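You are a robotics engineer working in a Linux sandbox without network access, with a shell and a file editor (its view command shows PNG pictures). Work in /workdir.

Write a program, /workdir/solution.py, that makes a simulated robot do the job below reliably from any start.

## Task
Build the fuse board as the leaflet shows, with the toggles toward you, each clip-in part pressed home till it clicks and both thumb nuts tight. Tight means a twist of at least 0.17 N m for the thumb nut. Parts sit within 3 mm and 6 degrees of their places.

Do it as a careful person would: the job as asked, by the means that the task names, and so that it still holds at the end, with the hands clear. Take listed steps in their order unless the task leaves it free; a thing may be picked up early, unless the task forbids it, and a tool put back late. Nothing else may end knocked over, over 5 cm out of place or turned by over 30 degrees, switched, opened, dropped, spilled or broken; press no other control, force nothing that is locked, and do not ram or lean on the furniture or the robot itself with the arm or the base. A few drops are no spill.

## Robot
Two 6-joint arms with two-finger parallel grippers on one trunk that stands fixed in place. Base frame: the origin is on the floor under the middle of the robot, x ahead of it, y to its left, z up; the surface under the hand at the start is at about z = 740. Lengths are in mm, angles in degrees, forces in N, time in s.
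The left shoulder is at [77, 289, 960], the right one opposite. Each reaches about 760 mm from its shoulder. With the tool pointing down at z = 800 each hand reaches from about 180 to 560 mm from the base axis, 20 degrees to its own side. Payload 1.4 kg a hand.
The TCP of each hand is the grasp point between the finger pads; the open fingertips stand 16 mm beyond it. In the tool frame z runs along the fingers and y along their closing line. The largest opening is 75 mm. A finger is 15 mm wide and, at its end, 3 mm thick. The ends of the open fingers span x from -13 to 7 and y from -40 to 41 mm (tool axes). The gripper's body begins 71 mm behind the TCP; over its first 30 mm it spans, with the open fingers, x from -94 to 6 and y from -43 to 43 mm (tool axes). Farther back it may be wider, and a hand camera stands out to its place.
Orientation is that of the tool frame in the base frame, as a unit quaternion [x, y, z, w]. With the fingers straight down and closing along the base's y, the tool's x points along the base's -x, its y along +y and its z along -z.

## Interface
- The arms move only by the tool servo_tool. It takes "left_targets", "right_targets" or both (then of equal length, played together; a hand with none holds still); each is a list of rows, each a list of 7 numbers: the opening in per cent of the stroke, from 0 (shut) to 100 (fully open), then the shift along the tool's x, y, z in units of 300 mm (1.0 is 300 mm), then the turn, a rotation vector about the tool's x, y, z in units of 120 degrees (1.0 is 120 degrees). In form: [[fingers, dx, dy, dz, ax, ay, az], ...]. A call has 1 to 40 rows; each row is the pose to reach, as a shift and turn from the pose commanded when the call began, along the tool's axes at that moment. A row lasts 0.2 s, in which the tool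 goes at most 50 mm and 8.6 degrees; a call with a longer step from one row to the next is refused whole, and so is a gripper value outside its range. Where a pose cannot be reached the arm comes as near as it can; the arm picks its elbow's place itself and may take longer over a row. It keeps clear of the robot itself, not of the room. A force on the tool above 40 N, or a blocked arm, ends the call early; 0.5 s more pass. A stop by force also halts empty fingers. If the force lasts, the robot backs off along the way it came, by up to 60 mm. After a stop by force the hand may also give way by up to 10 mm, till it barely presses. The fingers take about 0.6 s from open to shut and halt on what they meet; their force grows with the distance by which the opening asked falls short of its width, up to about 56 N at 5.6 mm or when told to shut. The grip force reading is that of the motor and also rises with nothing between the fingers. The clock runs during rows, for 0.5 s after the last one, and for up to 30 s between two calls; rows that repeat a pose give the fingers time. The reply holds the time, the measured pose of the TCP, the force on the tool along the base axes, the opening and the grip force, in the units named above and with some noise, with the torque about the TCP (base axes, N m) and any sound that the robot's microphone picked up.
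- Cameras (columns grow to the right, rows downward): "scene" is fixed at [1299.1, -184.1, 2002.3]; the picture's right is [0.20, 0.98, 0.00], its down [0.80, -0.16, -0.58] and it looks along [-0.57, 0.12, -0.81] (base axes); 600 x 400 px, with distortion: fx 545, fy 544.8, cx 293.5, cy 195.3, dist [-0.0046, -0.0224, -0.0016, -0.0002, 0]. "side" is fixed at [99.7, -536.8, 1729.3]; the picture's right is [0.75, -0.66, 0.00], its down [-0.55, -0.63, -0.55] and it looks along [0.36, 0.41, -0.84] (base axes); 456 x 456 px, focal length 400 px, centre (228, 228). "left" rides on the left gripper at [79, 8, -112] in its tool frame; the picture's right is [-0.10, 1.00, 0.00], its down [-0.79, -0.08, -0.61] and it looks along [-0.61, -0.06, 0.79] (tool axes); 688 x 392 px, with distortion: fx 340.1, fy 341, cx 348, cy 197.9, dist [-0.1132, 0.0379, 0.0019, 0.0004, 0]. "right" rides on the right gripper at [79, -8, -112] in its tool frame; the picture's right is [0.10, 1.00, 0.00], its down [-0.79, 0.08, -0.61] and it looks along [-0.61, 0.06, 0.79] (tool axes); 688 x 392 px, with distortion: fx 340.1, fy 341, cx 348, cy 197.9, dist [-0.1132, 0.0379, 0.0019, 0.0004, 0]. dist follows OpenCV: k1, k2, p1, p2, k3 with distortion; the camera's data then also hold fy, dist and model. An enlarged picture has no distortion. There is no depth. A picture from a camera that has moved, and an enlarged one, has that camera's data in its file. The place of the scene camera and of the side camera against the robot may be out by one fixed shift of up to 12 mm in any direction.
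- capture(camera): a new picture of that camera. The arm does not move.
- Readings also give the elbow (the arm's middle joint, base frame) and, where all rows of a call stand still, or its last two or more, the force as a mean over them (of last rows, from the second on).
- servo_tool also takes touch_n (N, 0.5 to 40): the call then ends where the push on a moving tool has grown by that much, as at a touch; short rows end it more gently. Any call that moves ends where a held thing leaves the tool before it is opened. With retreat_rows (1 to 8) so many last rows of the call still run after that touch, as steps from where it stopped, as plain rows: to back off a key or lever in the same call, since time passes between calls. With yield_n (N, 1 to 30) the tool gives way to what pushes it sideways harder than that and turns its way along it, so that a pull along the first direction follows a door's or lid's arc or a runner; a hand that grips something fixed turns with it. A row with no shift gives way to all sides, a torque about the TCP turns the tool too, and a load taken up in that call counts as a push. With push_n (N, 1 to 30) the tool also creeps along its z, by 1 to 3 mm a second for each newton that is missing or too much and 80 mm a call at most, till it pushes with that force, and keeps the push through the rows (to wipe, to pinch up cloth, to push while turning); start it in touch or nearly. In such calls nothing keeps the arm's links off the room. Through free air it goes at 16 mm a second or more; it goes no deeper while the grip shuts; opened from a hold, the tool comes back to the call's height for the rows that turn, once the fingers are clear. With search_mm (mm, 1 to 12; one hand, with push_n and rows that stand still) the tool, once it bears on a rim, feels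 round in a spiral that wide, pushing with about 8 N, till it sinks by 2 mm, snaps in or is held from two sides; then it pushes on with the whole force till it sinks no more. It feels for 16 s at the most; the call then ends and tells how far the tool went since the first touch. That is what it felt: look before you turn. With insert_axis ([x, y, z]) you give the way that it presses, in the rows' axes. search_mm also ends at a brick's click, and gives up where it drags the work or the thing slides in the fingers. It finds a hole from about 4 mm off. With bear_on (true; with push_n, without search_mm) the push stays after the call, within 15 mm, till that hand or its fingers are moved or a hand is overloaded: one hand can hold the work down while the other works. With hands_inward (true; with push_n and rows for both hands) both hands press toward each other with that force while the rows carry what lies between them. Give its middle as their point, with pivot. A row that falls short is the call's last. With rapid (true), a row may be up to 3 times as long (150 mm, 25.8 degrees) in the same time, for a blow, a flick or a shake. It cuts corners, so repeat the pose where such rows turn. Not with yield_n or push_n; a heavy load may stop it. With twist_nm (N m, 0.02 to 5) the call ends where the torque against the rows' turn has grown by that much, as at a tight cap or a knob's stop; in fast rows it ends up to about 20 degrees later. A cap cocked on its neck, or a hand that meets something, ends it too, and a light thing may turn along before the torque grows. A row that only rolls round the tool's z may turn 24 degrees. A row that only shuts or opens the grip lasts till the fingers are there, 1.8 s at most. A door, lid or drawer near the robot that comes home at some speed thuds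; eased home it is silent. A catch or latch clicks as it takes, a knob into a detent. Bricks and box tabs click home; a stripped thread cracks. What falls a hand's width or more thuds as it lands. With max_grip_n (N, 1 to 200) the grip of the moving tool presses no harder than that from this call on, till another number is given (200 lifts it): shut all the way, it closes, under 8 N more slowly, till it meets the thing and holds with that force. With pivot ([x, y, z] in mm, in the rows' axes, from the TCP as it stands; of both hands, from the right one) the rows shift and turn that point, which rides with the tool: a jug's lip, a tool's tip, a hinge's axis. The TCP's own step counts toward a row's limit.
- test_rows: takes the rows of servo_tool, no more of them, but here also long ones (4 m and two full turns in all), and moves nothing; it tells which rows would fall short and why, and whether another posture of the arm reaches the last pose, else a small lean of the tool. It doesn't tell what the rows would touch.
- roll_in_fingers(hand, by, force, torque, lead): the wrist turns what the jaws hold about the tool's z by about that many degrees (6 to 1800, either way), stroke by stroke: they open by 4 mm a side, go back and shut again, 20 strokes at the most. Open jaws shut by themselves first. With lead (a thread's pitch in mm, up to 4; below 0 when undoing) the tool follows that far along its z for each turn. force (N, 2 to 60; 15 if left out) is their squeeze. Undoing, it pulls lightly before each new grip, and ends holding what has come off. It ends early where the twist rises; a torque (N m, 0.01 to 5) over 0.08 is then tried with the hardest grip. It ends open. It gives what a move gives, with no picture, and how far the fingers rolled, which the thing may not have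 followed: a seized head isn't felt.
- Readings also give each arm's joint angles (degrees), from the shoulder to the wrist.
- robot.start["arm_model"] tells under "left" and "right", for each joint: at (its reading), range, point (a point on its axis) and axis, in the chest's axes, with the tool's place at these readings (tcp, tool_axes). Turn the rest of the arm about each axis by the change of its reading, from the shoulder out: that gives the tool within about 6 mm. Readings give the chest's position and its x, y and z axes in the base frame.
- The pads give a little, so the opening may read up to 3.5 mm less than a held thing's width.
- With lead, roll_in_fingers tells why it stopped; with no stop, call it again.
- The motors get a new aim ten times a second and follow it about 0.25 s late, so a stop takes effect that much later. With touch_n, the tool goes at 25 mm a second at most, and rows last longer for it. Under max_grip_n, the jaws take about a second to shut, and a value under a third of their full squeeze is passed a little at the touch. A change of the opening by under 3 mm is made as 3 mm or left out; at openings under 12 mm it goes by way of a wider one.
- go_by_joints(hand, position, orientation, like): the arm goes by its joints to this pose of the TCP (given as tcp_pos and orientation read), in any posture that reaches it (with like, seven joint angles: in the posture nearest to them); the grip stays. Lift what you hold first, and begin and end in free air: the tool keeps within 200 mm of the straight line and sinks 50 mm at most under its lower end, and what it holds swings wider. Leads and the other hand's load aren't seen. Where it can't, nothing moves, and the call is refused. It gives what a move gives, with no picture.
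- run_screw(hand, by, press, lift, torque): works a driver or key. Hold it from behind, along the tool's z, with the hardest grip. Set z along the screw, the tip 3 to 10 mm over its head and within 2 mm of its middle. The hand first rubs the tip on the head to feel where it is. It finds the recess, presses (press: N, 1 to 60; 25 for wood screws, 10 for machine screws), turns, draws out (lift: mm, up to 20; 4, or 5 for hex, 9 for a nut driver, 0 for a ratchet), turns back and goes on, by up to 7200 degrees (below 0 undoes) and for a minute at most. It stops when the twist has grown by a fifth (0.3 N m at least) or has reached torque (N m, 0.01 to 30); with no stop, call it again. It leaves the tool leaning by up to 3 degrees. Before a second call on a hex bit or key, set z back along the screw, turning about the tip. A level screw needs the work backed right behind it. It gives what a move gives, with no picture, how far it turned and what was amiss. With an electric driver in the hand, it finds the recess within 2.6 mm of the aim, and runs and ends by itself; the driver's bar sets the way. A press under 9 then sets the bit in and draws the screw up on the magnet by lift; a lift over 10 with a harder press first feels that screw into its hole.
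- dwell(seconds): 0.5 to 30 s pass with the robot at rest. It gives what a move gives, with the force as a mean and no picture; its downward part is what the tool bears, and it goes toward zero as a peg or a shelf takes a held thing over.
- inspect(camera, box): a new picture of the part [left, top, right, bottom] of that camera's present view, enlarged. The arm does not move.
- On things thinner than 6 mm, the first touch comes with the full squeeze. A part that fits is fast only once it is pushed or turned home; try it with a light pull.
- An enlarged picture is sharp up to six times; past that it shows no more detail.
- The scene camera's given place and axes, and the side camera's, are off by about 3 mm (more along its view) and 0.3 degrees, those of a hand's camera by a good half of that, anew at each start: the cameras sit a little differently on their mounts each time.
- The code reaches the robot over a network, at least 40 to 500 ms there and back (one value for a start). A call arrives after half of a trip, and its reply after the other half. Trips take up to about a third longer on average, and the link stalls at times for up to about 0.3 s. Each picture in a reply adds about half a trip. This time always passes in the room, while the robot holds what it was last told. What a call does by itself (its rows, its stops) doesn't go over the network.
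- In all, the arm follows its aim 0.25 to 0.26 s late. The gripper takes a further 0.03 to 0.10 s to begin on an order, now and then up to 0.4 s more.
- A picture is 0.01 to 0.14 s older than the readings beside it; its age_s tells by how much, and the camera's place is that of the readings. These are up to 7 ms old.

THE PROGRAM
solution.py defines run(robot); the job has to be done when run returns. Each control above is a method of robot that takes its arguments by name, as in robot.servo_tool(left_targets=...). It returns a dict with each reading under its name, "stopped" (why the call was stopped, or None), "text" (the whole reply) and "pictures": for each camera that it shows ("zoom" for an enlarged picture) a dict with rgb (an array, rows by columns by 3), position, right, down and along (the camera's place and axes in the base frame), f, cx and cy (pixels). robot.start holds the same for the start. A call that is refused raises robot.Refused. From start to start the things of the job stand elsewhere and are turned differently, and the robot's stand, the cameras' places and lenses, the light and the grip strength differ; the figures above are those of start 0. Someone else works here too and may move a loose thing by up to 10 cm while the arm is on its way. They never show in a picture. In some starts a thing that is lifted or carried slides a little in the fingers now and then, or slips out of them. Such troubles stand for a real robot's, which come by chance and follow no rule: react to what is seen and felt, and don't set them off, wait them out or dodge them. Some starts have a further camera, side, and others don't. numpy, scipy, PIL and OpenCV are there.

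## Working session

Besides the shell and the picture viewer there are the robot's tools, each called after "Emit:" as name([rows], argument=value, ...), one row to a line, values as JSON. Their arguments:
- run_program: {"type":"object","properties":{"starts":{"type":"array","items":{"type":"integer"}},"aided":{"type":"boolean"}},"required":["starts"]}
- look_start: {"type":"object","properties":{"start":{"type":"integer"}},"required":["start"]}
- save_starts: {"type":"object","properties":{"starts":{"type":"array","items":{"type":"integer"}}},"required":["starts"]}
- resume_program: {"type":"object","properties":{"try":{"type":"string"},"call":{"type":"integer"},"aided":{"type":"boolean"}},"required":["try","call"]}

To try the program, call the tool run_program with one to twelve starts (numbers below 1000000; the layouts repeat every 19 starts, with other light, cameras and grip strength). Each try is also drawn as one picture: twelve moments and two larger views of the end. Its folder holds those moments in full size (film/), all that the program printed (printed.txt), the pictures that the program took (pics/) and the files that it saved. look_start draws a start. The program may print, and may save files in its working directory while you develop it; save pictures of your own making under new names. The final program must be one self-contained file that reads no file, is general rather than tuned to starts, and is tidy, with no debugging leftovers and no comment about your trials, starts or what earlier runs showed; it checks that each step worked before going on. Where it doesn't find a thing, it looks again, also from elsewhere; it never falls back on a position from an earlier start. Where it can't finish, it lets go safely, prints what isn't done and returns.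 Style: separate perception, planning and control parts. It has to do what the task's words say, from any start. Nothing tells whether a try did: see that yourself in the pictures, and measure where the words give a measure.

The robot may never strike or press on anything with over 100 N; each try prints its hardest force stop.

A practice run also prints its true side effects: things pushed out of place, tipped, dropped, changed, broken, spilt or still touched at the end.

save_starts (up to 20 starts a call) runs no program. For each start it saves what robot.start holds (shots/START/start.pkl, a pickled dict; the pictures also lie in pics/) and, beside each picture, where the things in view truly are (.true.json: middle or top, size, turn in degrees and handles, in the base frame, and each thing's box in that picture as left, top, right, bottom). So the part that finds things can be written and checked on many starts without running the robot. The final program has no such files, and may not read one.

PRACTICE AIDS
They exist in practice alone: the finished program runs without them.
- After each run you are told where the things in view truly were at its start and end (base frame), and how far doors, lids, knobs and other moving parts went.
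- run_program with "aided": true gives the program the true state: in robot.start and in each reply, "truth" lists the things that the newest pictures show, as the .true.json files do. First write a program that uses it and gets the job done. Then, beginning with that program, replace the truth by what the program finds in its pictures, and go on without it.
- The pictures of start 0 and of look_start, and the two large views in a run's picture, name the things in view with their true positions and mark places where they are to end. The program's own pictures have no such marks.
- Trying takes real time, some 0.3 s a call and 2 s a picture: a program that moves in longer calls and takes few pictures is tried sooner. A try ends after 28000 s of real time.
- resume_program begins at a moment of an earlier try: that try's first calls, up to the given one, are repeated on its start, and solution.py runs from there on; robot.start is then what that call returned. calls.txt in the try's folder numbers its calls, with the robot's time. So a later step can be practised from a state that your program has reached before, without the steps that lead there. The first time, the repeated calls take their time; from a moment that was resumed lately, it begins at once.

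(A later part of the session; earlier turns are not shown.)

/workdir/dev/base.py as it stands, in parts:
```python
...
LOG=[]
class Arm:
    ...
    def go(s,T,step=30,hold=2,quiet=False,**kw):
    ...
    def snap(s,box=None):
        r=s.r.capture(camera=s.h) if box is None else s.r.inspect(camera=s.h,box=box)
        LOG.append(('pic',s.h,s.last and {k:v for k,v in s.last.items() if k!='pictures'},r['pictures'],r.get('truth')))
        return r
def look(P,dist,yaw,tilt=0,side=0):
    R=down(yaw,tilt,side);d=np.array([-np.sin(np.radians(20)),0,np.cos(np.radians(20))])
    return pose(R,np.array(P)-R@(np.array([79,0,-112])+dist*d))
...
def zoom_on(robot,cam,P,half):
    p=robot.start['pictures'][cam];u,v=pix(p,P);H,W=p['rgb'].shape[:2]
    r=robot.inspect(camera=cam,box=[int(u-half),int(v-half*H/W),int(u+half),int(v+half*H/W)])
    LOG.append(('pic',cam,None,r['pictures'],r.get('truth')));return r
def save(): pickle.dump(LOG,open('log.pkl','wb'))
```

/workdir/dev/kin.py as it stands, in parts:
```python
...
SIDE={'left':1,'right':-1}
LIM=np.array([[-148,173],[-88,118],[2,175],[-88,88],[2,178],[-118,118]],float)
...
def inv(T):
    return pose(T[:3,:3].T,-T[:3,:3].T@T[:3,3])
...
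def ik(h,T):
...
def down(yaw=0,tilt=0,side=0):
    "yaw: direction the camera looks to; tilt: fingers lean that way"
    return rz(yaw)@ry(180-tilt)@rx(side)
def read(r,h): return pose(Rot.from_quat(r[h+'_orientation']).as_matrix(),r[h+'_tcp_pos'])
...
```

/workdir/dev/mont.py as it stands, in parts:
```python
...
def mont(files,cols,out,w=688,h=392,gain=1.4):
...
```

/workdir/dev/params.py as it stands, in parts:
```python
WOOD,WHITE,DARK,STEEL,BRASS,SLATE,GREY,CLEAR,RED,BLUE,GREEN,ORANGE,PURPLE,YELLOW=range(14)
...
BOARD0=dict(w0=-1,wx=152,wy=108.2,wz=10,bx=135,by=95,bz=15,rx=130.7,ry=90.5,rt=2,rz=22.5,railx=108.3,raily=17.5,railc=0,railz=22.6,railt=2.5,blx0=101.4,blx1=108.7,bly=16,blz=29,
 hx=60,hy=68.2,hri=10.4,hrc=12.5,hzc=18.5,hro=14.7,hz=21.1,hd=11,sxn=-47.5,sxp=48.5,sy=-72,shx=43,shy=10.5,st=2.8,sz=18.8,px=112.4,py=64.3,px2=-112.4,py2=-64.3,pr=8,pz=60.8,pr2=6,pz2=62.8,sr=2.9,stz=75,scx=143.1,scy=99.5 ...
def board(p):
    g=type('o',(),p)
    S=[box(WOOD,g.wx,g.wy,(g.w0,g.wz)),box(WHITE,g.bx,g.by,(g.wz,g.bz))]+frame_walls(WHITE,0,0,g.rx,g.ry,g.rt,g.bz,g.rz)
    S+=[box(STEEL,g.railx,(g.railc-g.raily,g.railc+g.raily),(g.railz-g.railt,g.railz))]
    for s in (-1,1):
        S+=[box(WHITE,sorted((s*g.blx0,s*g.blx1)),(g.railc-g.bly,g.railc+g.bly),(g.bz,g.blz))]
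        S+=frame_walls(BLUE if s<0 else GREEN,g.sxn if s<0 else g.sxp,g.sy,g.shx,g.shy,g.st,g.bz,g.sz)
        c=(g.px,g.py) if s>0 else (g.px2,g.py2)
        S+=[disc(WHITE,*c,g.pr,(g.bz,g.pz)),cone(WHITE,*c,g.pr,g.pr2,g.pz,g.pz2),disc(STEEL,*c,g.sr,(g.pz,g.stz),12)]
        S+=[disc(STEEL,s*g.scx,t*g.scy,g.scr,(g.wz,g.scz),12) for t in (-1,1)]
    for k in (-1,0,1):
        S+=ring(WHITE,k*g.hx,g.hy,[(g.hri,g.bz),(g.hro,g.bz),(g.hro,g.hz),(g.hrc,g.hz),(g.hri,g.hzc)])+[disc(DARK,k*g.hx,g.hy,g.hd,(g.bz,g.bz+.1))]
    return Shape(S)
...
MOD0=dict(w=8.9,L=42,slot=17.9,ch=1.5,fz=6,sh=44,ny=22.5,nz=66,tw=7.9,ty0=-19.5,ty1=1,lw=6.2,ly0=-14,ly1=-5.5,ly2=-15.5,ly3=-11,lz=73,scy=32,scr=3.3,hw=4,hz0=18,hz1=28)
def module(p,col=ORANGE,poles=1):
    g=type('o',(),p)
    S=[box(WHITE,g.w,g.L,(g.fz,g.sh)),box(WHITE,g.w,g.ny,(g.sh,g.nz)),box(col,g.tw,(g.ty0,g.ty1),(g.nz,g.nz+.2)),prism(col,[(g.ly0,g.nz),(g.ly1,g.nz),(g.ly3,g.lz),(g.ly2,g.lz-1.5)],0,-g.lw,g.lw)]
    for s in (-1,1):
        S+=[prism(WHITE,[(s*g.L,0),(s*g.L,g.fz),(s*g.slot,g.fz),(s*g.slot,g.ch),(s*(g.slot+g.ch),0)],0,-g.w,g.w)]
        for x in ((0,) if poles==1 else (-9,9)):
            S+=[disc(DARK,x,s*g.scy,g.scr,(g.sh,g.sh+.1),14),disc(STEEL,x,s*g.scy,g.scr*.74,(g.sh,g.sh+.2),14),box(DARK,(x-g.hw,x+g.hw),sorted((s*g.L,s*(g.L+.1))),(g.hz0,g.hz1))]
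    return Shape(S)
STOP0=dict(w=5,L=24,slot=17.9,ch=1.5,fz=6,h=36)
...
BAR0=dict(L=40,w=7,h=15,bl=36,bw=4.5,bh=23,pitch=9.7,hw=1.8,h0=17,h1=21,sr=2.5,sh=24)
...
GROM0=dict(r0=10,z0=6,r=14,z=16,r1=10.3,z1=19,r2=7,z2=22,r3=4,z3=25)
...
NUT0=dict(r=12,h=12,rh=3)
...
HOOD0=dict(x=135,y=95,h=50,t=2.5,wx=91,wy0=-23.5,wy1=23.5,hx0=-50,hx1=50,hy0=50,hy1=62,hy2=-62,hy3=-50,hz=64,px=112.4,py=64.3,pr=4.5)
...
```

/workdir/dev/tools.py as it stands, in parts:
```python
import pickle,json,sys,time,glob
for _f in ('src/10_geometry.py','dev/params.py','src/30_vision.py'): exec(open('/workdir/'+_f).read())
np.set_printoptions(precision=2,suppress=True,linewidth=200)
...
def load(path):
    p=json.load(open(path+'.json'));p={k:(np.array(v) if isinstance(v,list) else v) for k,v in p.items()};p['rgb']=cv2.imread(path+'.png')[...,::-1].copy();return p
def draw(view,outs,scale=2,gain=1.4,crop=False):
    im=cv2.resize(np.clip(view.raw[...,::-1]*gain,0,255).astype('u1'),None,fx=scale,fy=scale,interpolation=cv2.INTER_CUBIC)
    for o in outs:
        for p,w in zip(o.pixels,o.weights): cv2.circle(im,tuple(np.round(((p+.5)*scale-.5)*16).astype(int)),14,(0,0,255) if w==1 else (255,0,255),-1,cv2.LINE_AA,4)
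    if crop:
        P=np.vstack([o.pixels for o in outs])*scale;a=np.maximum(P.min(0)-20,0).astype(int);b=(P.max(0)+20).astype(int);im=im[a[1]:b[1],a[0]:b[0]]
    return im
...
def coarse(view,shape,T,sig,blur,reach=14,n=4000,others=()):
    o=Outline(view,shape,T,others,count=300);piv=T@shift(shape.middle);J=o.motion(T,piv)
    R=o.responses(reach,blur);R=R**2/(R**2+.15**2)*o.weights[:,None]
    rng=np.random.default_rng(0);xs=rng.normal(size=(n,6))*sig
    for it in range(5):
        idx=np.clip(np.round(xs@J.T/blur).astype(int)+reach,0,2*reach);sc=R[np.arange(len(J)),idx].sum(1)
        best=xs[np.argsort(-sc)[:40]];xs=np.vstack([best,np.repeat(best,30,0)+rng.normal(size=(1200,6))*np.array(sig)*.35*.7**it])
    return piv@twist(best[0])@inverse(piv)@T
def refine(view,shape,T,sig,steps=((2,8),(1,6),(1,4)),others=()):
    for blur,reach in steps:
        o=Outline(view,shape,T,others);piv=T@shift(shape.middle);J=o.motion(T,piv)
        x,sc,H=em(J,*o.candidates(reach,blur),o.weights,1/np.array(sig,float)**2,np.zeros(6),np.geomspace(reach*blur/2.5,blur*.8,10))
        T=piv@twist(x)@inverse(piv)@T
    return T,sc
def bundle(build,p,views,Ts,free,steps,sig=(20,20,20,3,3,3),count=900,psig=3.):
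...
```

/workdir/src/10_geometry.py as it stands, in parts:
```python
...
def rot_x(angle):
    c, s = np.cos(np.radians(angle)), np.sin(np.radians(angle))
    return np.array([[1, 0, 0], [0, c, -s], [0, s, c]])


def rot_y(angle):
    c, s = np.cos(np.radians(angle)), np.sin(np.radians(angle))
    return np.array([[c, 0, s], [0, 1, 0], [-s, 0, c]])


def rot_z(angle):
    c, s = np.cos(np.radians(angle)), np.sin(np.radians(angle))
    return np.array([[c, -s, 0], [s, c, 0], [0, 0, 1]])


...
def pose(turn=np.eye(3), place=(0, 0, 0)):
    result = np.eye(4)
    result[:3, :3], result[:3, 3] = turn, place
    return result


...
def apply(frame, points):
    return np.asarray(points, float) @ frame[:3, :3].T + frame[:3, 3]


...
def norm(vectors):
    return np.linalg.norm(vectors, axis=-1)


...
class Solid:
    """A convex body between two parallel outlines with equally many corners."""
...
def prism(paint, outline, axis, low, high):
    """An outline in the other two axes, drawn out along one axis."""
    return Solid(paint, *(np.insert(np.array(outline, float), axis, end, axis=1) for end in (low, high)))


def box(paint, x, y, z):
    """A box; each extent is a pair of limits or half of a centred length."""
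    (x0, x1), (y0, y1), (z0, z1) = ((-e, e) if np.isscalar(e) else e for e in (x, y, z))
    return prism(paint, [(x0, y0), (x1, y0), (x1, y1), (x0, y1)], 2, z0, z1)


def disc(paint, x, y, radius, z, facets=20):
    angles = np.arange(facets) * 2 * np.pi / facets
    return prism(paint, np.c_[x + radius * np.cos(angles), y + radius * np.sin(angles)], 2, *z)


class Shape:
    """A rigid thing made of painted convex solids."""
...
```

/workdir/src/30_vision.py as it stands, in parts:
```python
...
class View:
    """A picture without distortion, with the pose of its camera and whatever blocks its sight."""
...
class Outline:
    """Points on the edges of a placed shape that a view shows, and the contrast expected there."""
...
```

View /workdir/dev/a.png

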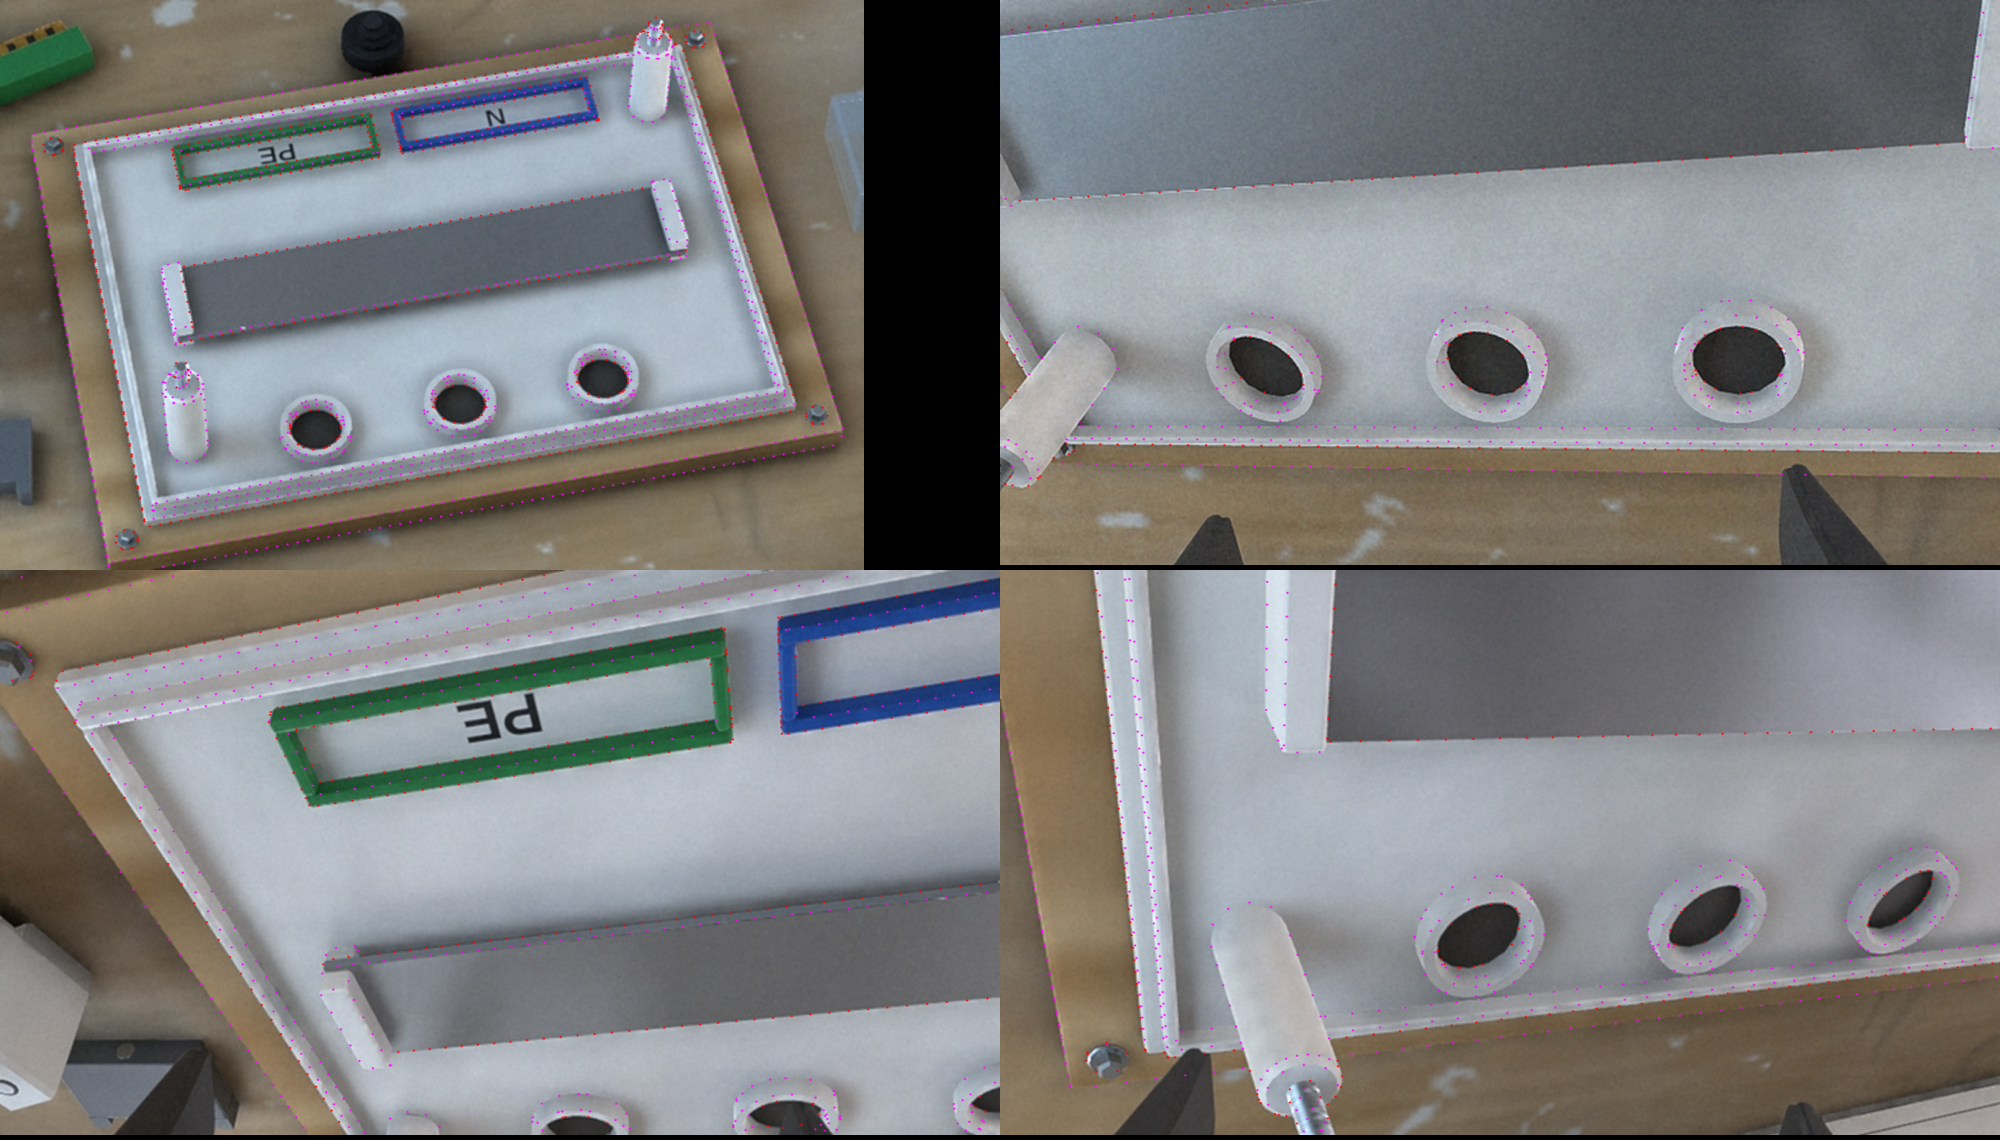

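```bash
cd /workdir; python3 - <<'E'
s=open('dev/params.py').read()
a=s.index('BOARD0=');b=s.index('def board')
s=s[:a]+'''BOARD0=dict(w0=0,wx=152,wy=108,wz=12,bx=135,by=94.8,bz=17,rx=131,ry=91,rt=2,rz=22.7,railx=108.3,raily=17.5,railc=0,railz=24.55,railt=2.3,blx0=101.3,blx1=108.8,bly=16,blz=30.5,
 hx=60,hy=68,hri=10.7,hrc=11.9,hzc=20.8,hro=14.9,hz=22.75,hd=11,sxn=-46,sxp=50,sy=-72,shx=43.55,shy=10.5,st=2.8,sz=20.75,px=112,py=64,px2=-112,py2=-64,pr=8.1,pz=62.3,pr2=6.8,pz2=63.7,sr=2.9,stz=76.5,scx=143.1,scy=99.1,scr=4.5,scz=12.6)
'''+s[b:]
open('dev/params.py','w').write(s)
E
cat > dev/fitparts.py <<'E'
exec(open('/workdir/dev/tools.py').read())
def rests(shape,kind):
    Rs=[np.eye(3)] if kind=='up' else [rot_y(90),rot_y(-90)] if kind=='y' else [rot_x(90)]
    out=[]
    for R in Rs:
        P=shape.corners@R.T;c=(P.min(0)+P.max(0))/2;out.append(pose(R,(-c[0],-c[1],-P[:,2].min())))
    return out
def find(v,shape,xy,kind,yaws,off):
    best=None
    for r in rests(shape,kind):
        for y in yaws:
            T=pose(rot_z(y),np.r_[xy,740]+off)@r
            b=max(2,int(v.f/300*1.3)) if v.frame[2,3]<1300 else 2
            T=coarse(v,shape,T,[5,5,5,2,2,2],2*b,n=3000);T=coarse(v,shape,T,[1.5,1.5,1.5,1,1,1],b,n=1500);T,sc=refine(v,shape,T,[3,3,3,2,2,2],steps=((2,8),(2,5)))
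            if best is None or sc>best[0]: best=(sc,T)
    return best[1]
A='004_start0/pics/';B='005_start0/pics/';oR=np.array([3,14,8]);oL=np.array([2,0,0]);o0=np.zeros(3)
Q=lambda y:[y,y+90,y+180,y+270]
jobs={'brk':(module,MOD0,['w','L'],[(A+'063_zoom',(446,-208),'up',[-77],oR),(A+'068_zoom',(446,-208),'up',[-77],oR),(B+'068_zoom',(506,-345),'up',[-84],oR),(B+'046_right',(446,-208),'up',[-77],oR),('002_start0/pics/011_zoom',(506,-345),'up',[-84],oR),(A+'016_left',(446,-208),'up',[-77],oL)]),
'sw':(lambda p:module(p,BLUE,2),{**MOD0,'w':17.9,'tw':16.9,'lw':15},['L'],[(A+'078_zoom',(370,-521),'y',Q(-96),oR),(A+'083_zoom',(370,-521),'y',Q(-96),oR),(B+'063_zoom',(704,-395),'y',Q(148),oR),('002_start0/pics/011_zoom',(370,-521),'y',Q(-96),oR)]),
'stop':(stop,STOP0,['L'],[(A+'073_zoom',(532,-199),'y',Q(172),oR),(A+'073_zoom',(600,-248),'y',Q(-64),oR),(B+'073_zoom',(532,-199),'y',Q(172),oR),(B+'053_zoom',(532,-199),'y',Q(172),oR)]),
'bar':(bar,BAR0,['L'],[(A+'053_zoom',(338,-160),'x',Q(-74),oR),(A+'058_zoom',(338,-160),'x',Q(-74),oR),(A+'068_zoom',(338,-160),'x',Q(-74),oR)]),
'grom':(grommet,GROM0,['r','r0','z0'],[(A+'022_zoom',(357,4),'up',[0],oL),(A+'001_zoom',(357,4),'up',[0],o0)]),
'hood':(hood,HOOD0,['x','t'],[(A+'003_zoom',(681,383),'up',[-62],o0),(A+'006_zoom',(681,383),'up',[-62],o0),(B+'033_left',(681,383),'up',[-62],oL),('002_start0/pics/010_zoom',(681,383),'up',[-62],oL)]),
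}
ims=[]
for k in sys.argv[1:]:
    build,p,fixed,L=jobs[k];sh=build(p)
    views=[View(load('/workdir/runs/'+l[0])) for l in L]
    Ts=[find(v,sh,*l[1:]) for v,l in zip(views,L)]
    free=[q for q in p if q not in fixed]
    for st in ([(2,10)]*3,[(1.5,6)]*3,[(1,5)]*3): p,Ts=bundle(build,p,views,Ts,free,st,psig=1,sig=(3,3,3,1,1,1)) if st[0][0]==1 or not sys.stdout.write('') else 0
    sh=build(p)
    for T in Ts: print('  ',apply(T,sh.middle))
    ims+=[draw(v,[Outline(v,sh,T,count=500)],crop=True) for v,T in zip(views,Ts)]
mont(ims,4,'/workdir/dev/a.png',480,400,1)
E
python3 dev/fitparts.py brk sw stop | awk '/^score/{n++; if(n%3==0)print; next}{print}'
```

```text
score 0.56 slot=17.79(0.17) ch=0.97(0.41) fz=4.94(0.11) sh=41.34(0.11) ny=22.62(0.04) nz=63.01(0.14) tw=7.96(0.04) ty0=-20.47(0.05) ty1=-0.83(0.07) lw=5.93(0.08) ly0=-17.02(0.11) ly1=-6.16(0.12) ly2=-17.87(0.09) ly3=-14.00(0.11) lz=70.07(0.18) scy=33.06(0.04) scr=3.62(0.03) hw=4.06(0.16) hz0=12.62(0.74) hz1=24.49(0.57)
   [ 448.93 -204.57  780.13]
   [ 449.51 -209.65  783.21]
   [ 510.15 -338.79  783.98]
   [ 448.71 -178.67  800.31]
   [ 495.18 -350.11  790.25]
   [ 449.67 -210.64  785.88]
score 0.61 w=16.93(0.06) slot=17.66(0.06) ch=2.34(0.09) fz=5.76(0.06) sh=43.43(0.07) ny=22.61(0.05) nz=65.11(0.10) tw=16.79(0.10) ty0=-19.97(0.83) ty1=0.99(0.12) lw=14.11(0.34) ly0=-14.07(0.85) ly1=-4.42(0.68) ly2=-15.63(0.58) ly3=-14.27(0.30) lz=72.98(0.29) scy=32.96(0.09) scr=3.55(0.07) hw=4.27(0.15) hz0=16.10(0.18) hz1=27.68(0.23)
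   [ 377.12 -504.04  763.19]
   [ 375.12 -531.67  766.16]
   [ 707.55 -398.14  770.91]
   [ 374.44 -534.23  772.73]
score 0.55 w=4.92(0.06) slot=17.87(0.11) ch=2.48(0.16) fz=6.34(0.09) h=35.97(0.12)
   [ 536.58 -192.52  749.56]
   [ 605.13 -241.11  750.74]
   [ 536.7  -195.62  750.29]
   [ 534.94 -181.09  745.6 ]
```

View /workdir/dev/a.png

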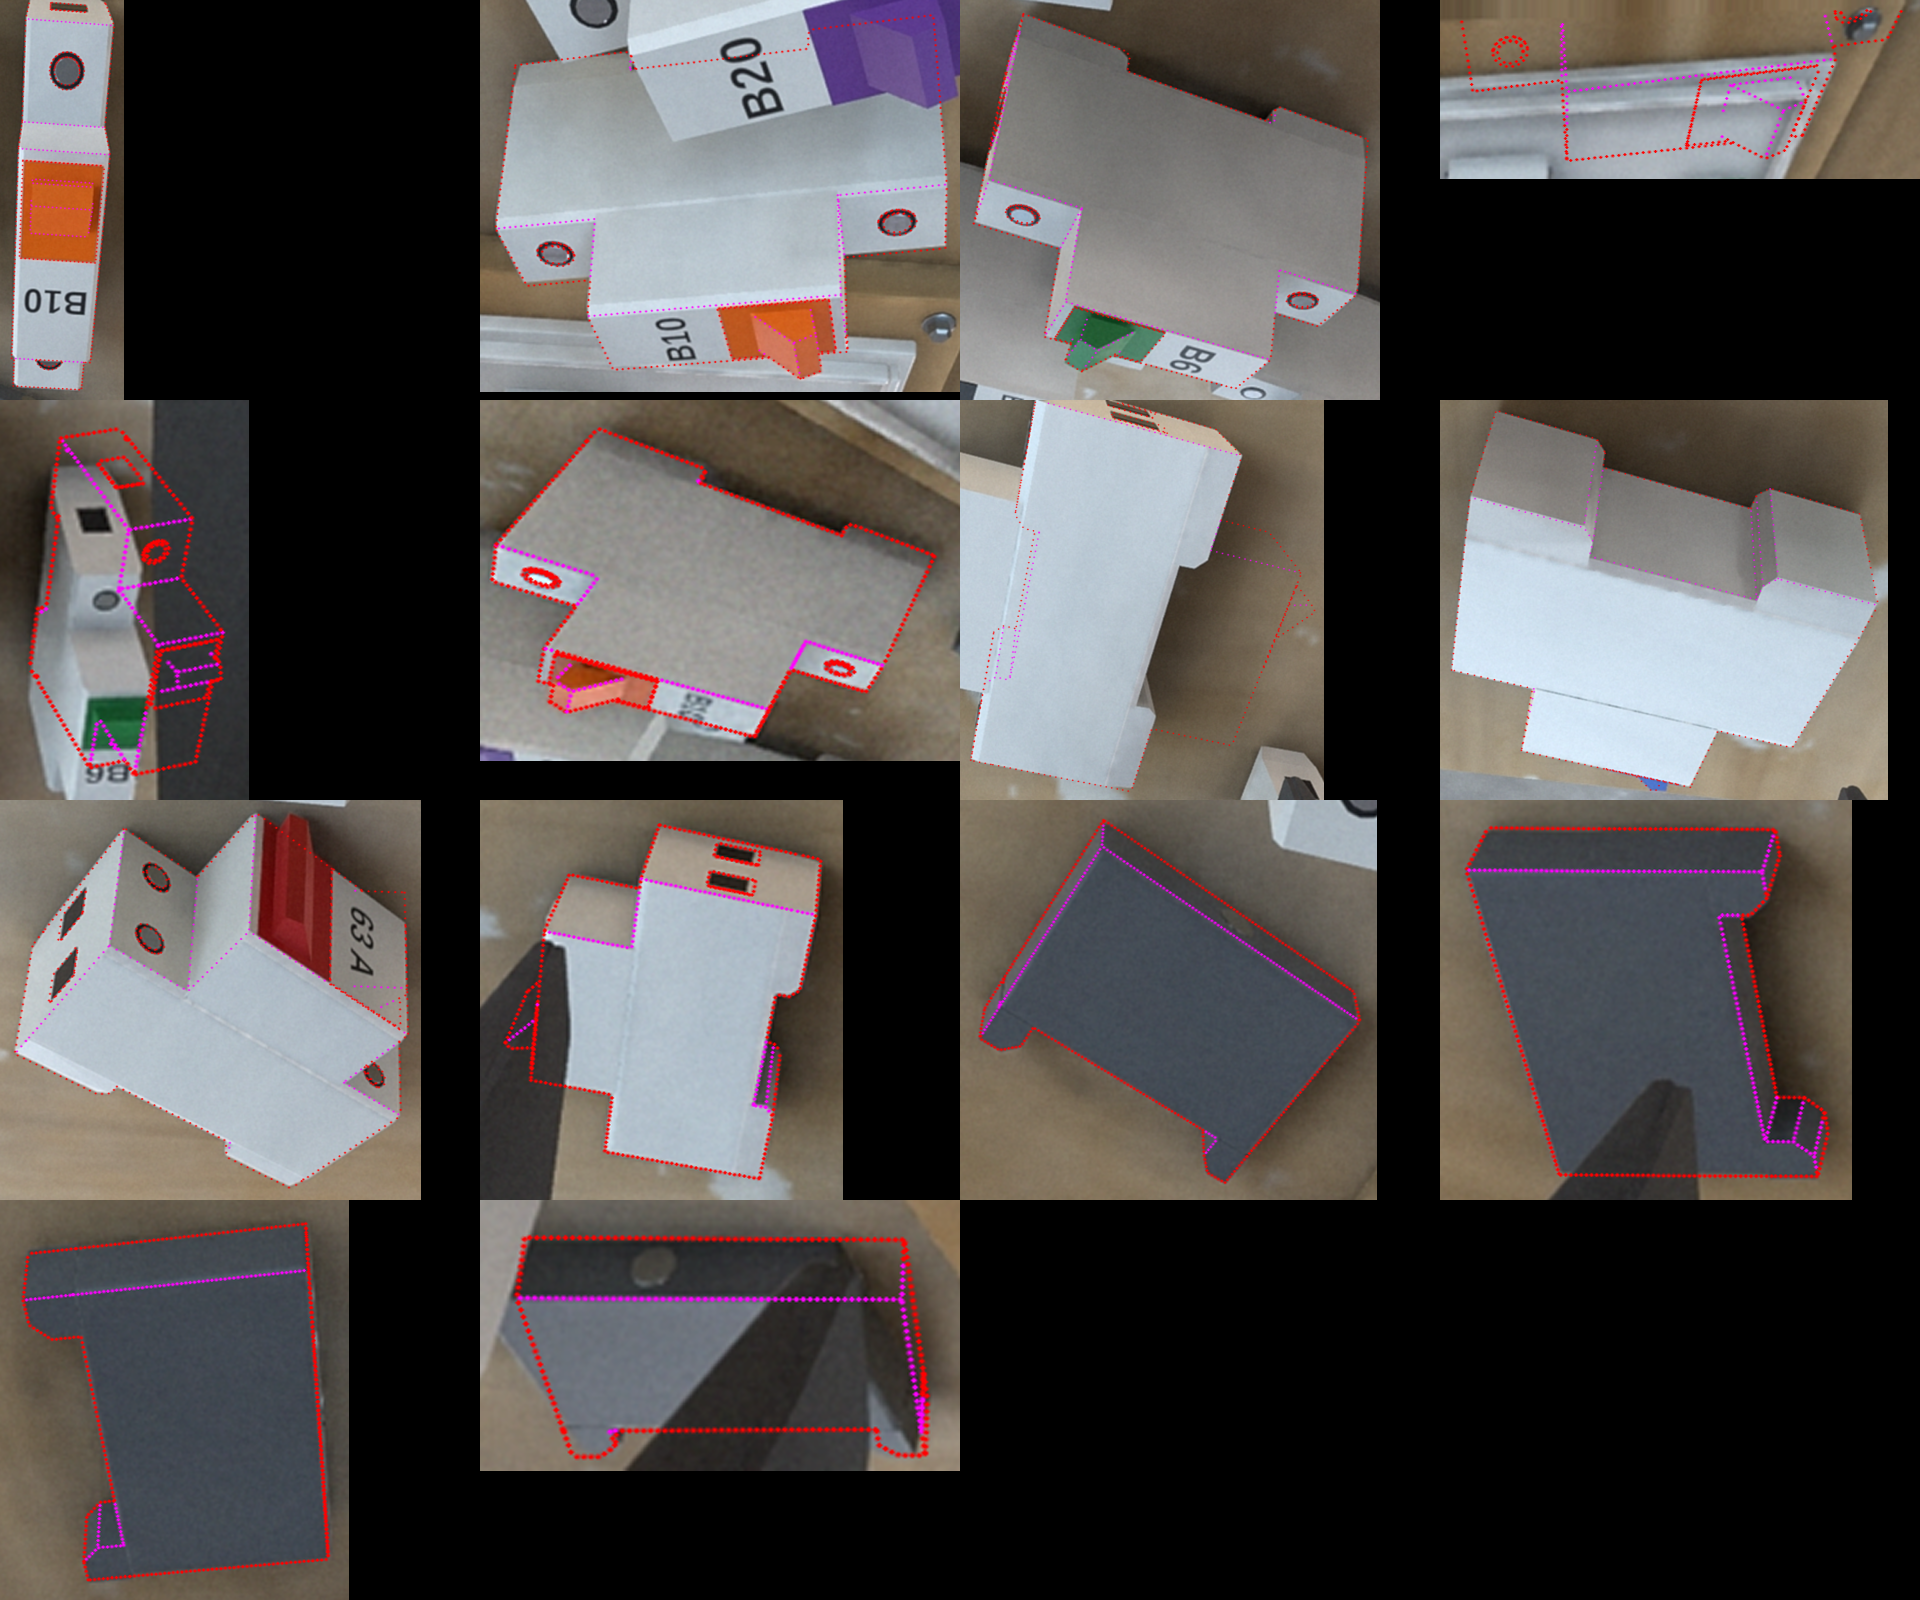

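```bash
cd /workdir; python3 - <<'E'
s=open('dev/params.py').read()
a=s.index('MOD0=');b=s.index('BAR0=')
s=s[:a]+'''MOD0=dict(w=8.9,L=42,slot=17.8,ch=2.4,fz=6,tp=1.5,sh=43.5,ny=22.5,nz=65.3,tw=7.95,ty0=-20.5,ty1=-.9,lw=6,ly0=-17,ly1=-6.2,ly2=-17.9,ly3=-14,lz=72.6,scy=33,scr=3.6,hw=4,hz0=17,hz1=27)
def feet(paint,g,Lb):
    out=[]
    for s in (-1,1):
        rect=lambda w,a,b,z:[(-w,s*a,z),(w,s*a,z),(w,s*b,z),(-w,s*b,z)]
        wm=g.w-g.tp*(1-g.ch/g.fz);Lm=g.L-(g.L-Lb)*(1-g.ch/g.fz)
        out+=[Solid(paint,rect(g.w-g.tp,g.slot+g.ch,Lb,0),rect(wm,g.slot,Lm,g.ch)),Solid(paint,rect(wm,g.slot,Lm,g.ch),rect(g.w,g.slot,g.L,g.fz))]
    return out
def module(p,col=ORANGE,poles=1):
    g=type('o',(),p)
    S=[box(WHITE,g.w,g.L,(g.fz,g.sh)),box(WHITE,g.w,g.ny,(g.sh,g.nz)),box(col,g.tw,(g.ty0,g.ty1),(g.nz,g.nz+.2)),prism(col,[(g.ly0,g.nz),(g.ly1,g.nz),(g.ly3,g.lz),(g.ly2,g.lz-1.5)],0,-g.lw,g.lw)]+feet(WHITE,g,g.L)
    for s in (-1,1):
        for x in ((0,) if poles==1 else (-9,9)):
            S+=[disc(DARK,x,s*g.scy,g.scr,(g.sh,g.sh+.1),14),disc(STEEL,x,s*g.scy,g.scr*.74,(g.sh,g.sh+.2),14),box(DARK,(x-g.hw,x+g.hw),sorted((s*g.L,s*(g.L+.1))),(g.hz0,g.hz1))]
    return Shape(S)
STOP0=dict(w=4.9,L=24,slot=17.8,ch=2.4,fz=6,h=36,tp=1,Lb=24)
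def stop(p):
    g=type('o',(),p)
    return Shape([box(SLATE,g.w,g.L,(g.fz,g.h))]+feet(SLATE,g,g.Lb))
'''+s[b:]
open('dev/params.py','w').write(s)
s=open('dev/fitparts.py').read()
s=s.replace("(B+'046_right',(446,-208),'up',[-77],oR),('002_start0/pics/011_zoom',(506,-345),'up',[-84],oR),","").replace("(A+'078_zoom',(370,-521),'y',Q(-96),oR),","").replace("'w':17.9,'tw':16.9,'lw':15},['L']","'w':17.9,'tw':16.9,'lw':15},['L','ty0','ty1','ly0','ly1','ly2','ly3','lz','tw','lw']").replace("['w','L']","['L','ch']")
s=s.replace("'hood':","'nut':(nut,NUT0,['r'],[(A+'027_zoom',(359.6,286.6),'up',[0],oL),(A+'036_zoom',(359.6,286.6),'up',[0],oL)]),\n'hood':")
s=s.replace("crop=True) for v,T in zip(views,Ts)]","crop=True) for v,T in zip(views,Ts)][:2]")
open('dev/fitparts.py','w').write(s)
E
python3 dev/fitparts.py brk sw stop bar grom hood | awk '/^score/{n++; if(n%3==0)print; next}'
```

```text
score 0.58 w=8.87(0.03) slot=17.63(0.15) fz=6.75(0.30) tp=2.03(0.32) sh=43.10(0.29) ny=22.75(0.04) nz=64.82(0.30) tw=8.10(0.04) ty0=-20.23(0.06) ty1=-0.48(0.08) lw=6.07(0.09) ly0=-16.65(0.12) ly1=-5.79(0.13) ly2=-17.97(0.10) ly3=-13.89(0.15) lz=71.87(0.32) scy=33.48(0.05) scr=3.72(0.03) hw=2.79(0.79) hz0=16.85(0.98) hz1=30.50(0.73)
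score 0.76 w=17.12(0.06) slot=17.68(0.06) ch=2.32(0.10) fz=5.97(0.07) tp=0.92(0.10) sh=43.57(0.09) ny=22.59(0.06) nz=65.36(0.10) scy=32.93(0.09) scr=3.53(0.07) hw=4.17(0.18) hz0=17.62(0.26) hz1=27.85(0.23)
score 0.55 w=4.68(0.06) slot=17.75(0.11) ch=2.53(0.14) fz=6.24(0.09) h=36.07(0.12) tp=-0.73(0.18) Lb=24.13(0.11)
score 0.72 w=5.94(0.09) h=15.84(0.04) bl=34.72(0.08) bw=4.43(0.09) bh=22.94(0.05) pitch=9.38(0.02) hw=1.91(0.03) h0=17.47(0.06) h1=21.36(0.06) sr=-0.87(1.00) sh=21.75(1.00)
score 0.49 z=15.50(0.07) r1=10.13(0.04) z1=19.31(0.08) r2=7.09(0.04) z2=22.27(0.09) r3=4.04(0.04) z3=25.24(0.10)
score 0.66 y=94.96(0.13) h=49.28(0.21) wx=90.48(0.17) wy0=-22.70(0.13) wy1=23.06(0.16) hx0=-49.35(0.28) hx1=49.45(0.32) hy0=56.91(0.22) hy1=69.44(0.27) hy2=-69.29(0.20) hy3=-56.47(0.24) hz=63.11(0.28) px=112.19(0.35) py=64.16(0.37) pr=3.78(0.26)
```

View /workdir/dev/a.png

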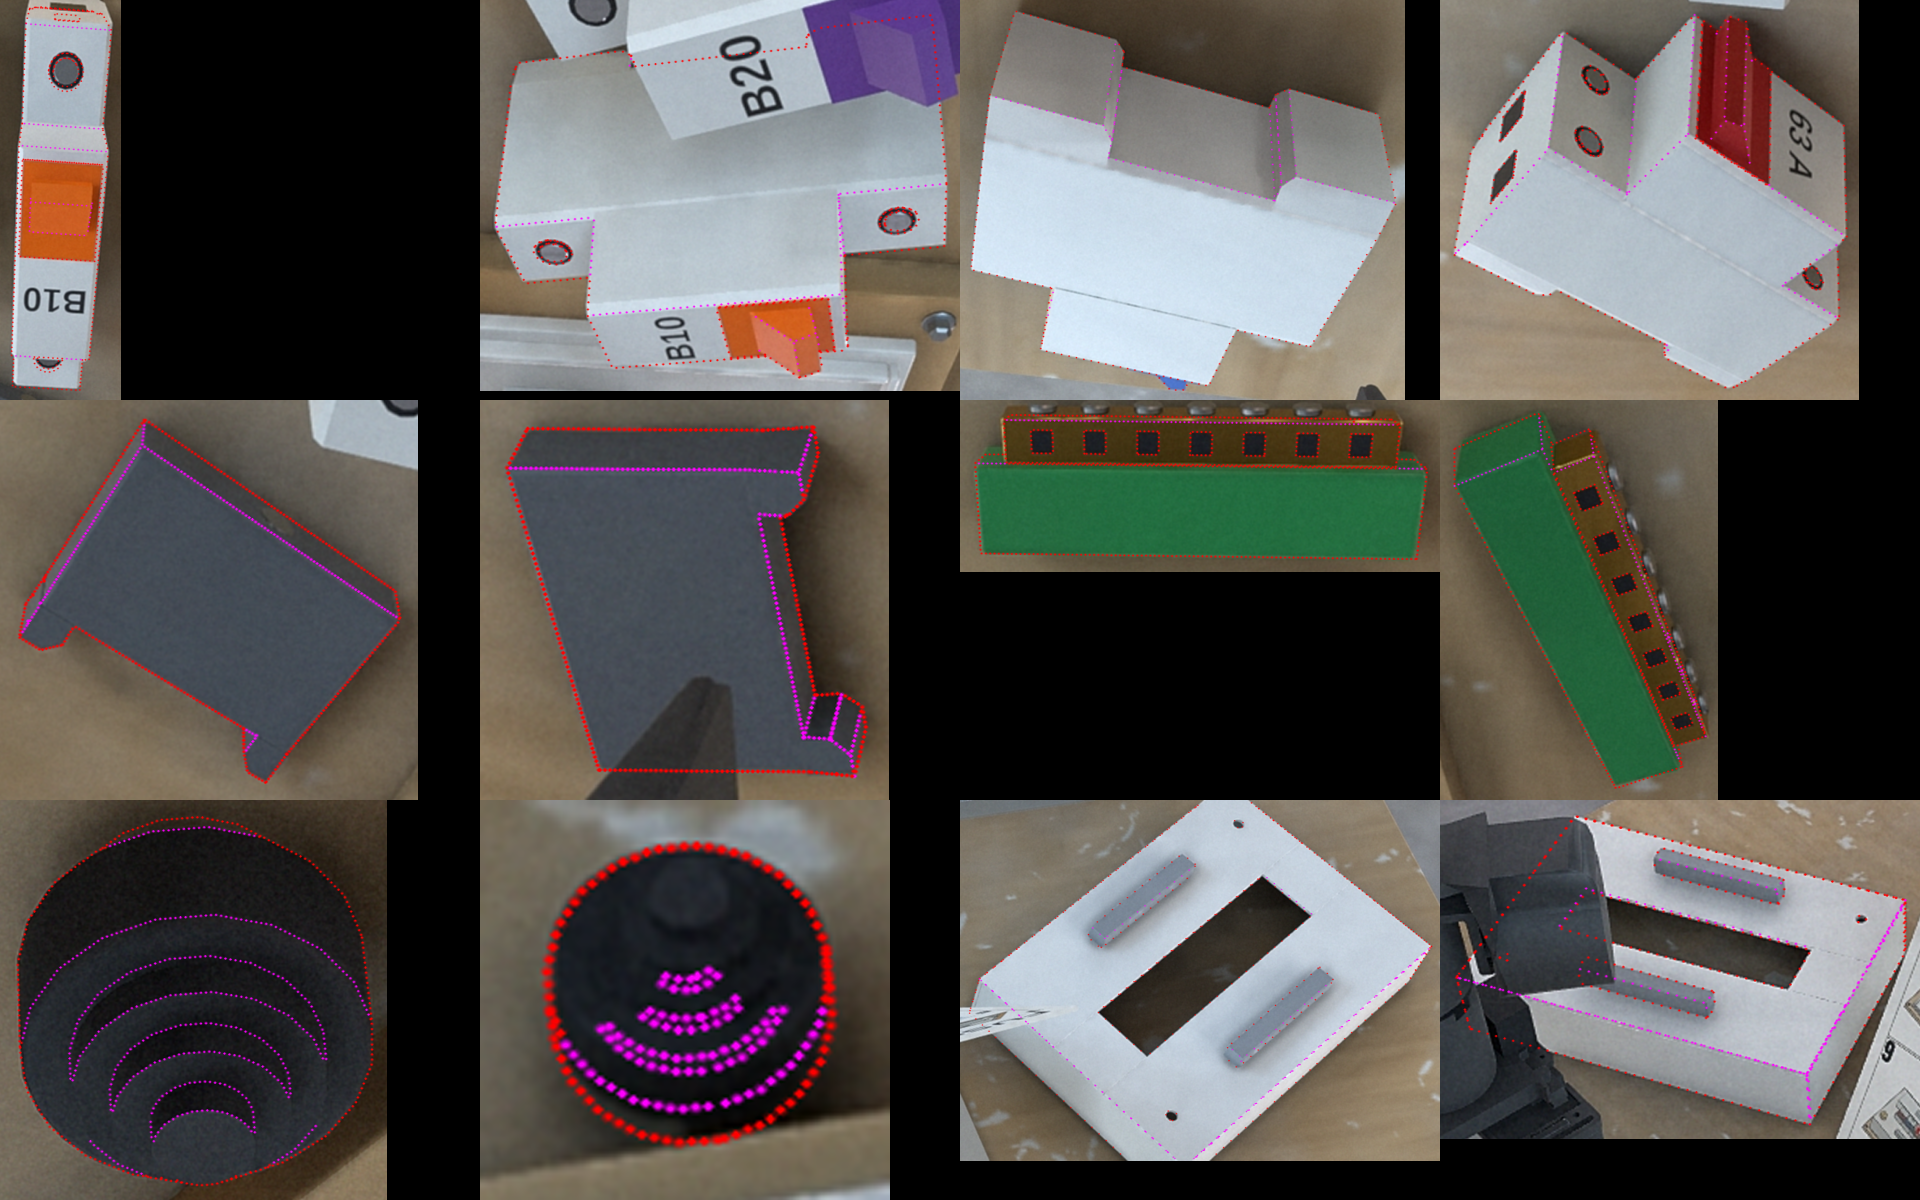

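```bash
cd /workdir
cat > dev/exp4.py <<'E'
import time
def run(robot):
    t0=time.time()
    L=Arm(robot,'left');R=Arm(robot,'right');rng=np.random.default_rng(int(robot.start['left_tcp_pos'][0]*10))
    LOG.append(('start',robot.start))
    for cam in ('scene',):
        for P in ((480,-30,750),(480,-380,750),(480,320,750)): zoom_on(robot,cam,P,130)
    L.go(pose(down(0),(300,330,1000)),quiet=True);R.go(pose(down(0),(300,-380,1000)),quiet=True)
    for A in (L,R):
        s=SIDE[A.h];n=0
        if s>0:
            A.go(pose(down(-10,15),(420,40,1000)),quiet=True);A.snap([130,40,500,251])
        while n<13:
            T=look((480+rng.normal()*30,-30+rng.normal()*40,755),rng.uniform(240,480),-s*rng.uniform(-50,140),rng.uniform(-10,40),rng.normal()*12)
            q=ik(A.h,T)
            if q is None or T[2,3]<880 or T[0,3]>540 or T[0,3]<280 or q[2]<25 or (np.minimum(q-LIM[:,0],LIM[:,1]-q)<6).any() or s*T[1,3]<-120: continue
            D=inv(A.cmd)@T;rv=Rot.from_matrix(D[:3,:3]).as_rotvec()
            if np.linalg.norm(rv)>2 or any(ik(A.h,A.cmd@pose(Rot.from_rotvec(rv*k).as_matrix(),D[:3,3]*k)) is None for k in np.linspace(0,1,12)): continue
            A.go(T,quiet=True,hold=3);A.snap();n+=1
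        for T in ((pose(down(0,0),(330,330*s,1040)),pose(down(0,-10),(300,380*s,1040)),pose(down(0,15),(480,380*s,1000)))):
            if ik(A.h,T) is not None: A.go(T,quiet=True);A.snap()
        A.go(pose(down(0),(300,350*s,1000)),quiet=True)
    save();print('real',time.time()-t0)
E
cat dev/kin.py dev/base.py dev/exp4.py > solution.py
```

```text
(no output)
```

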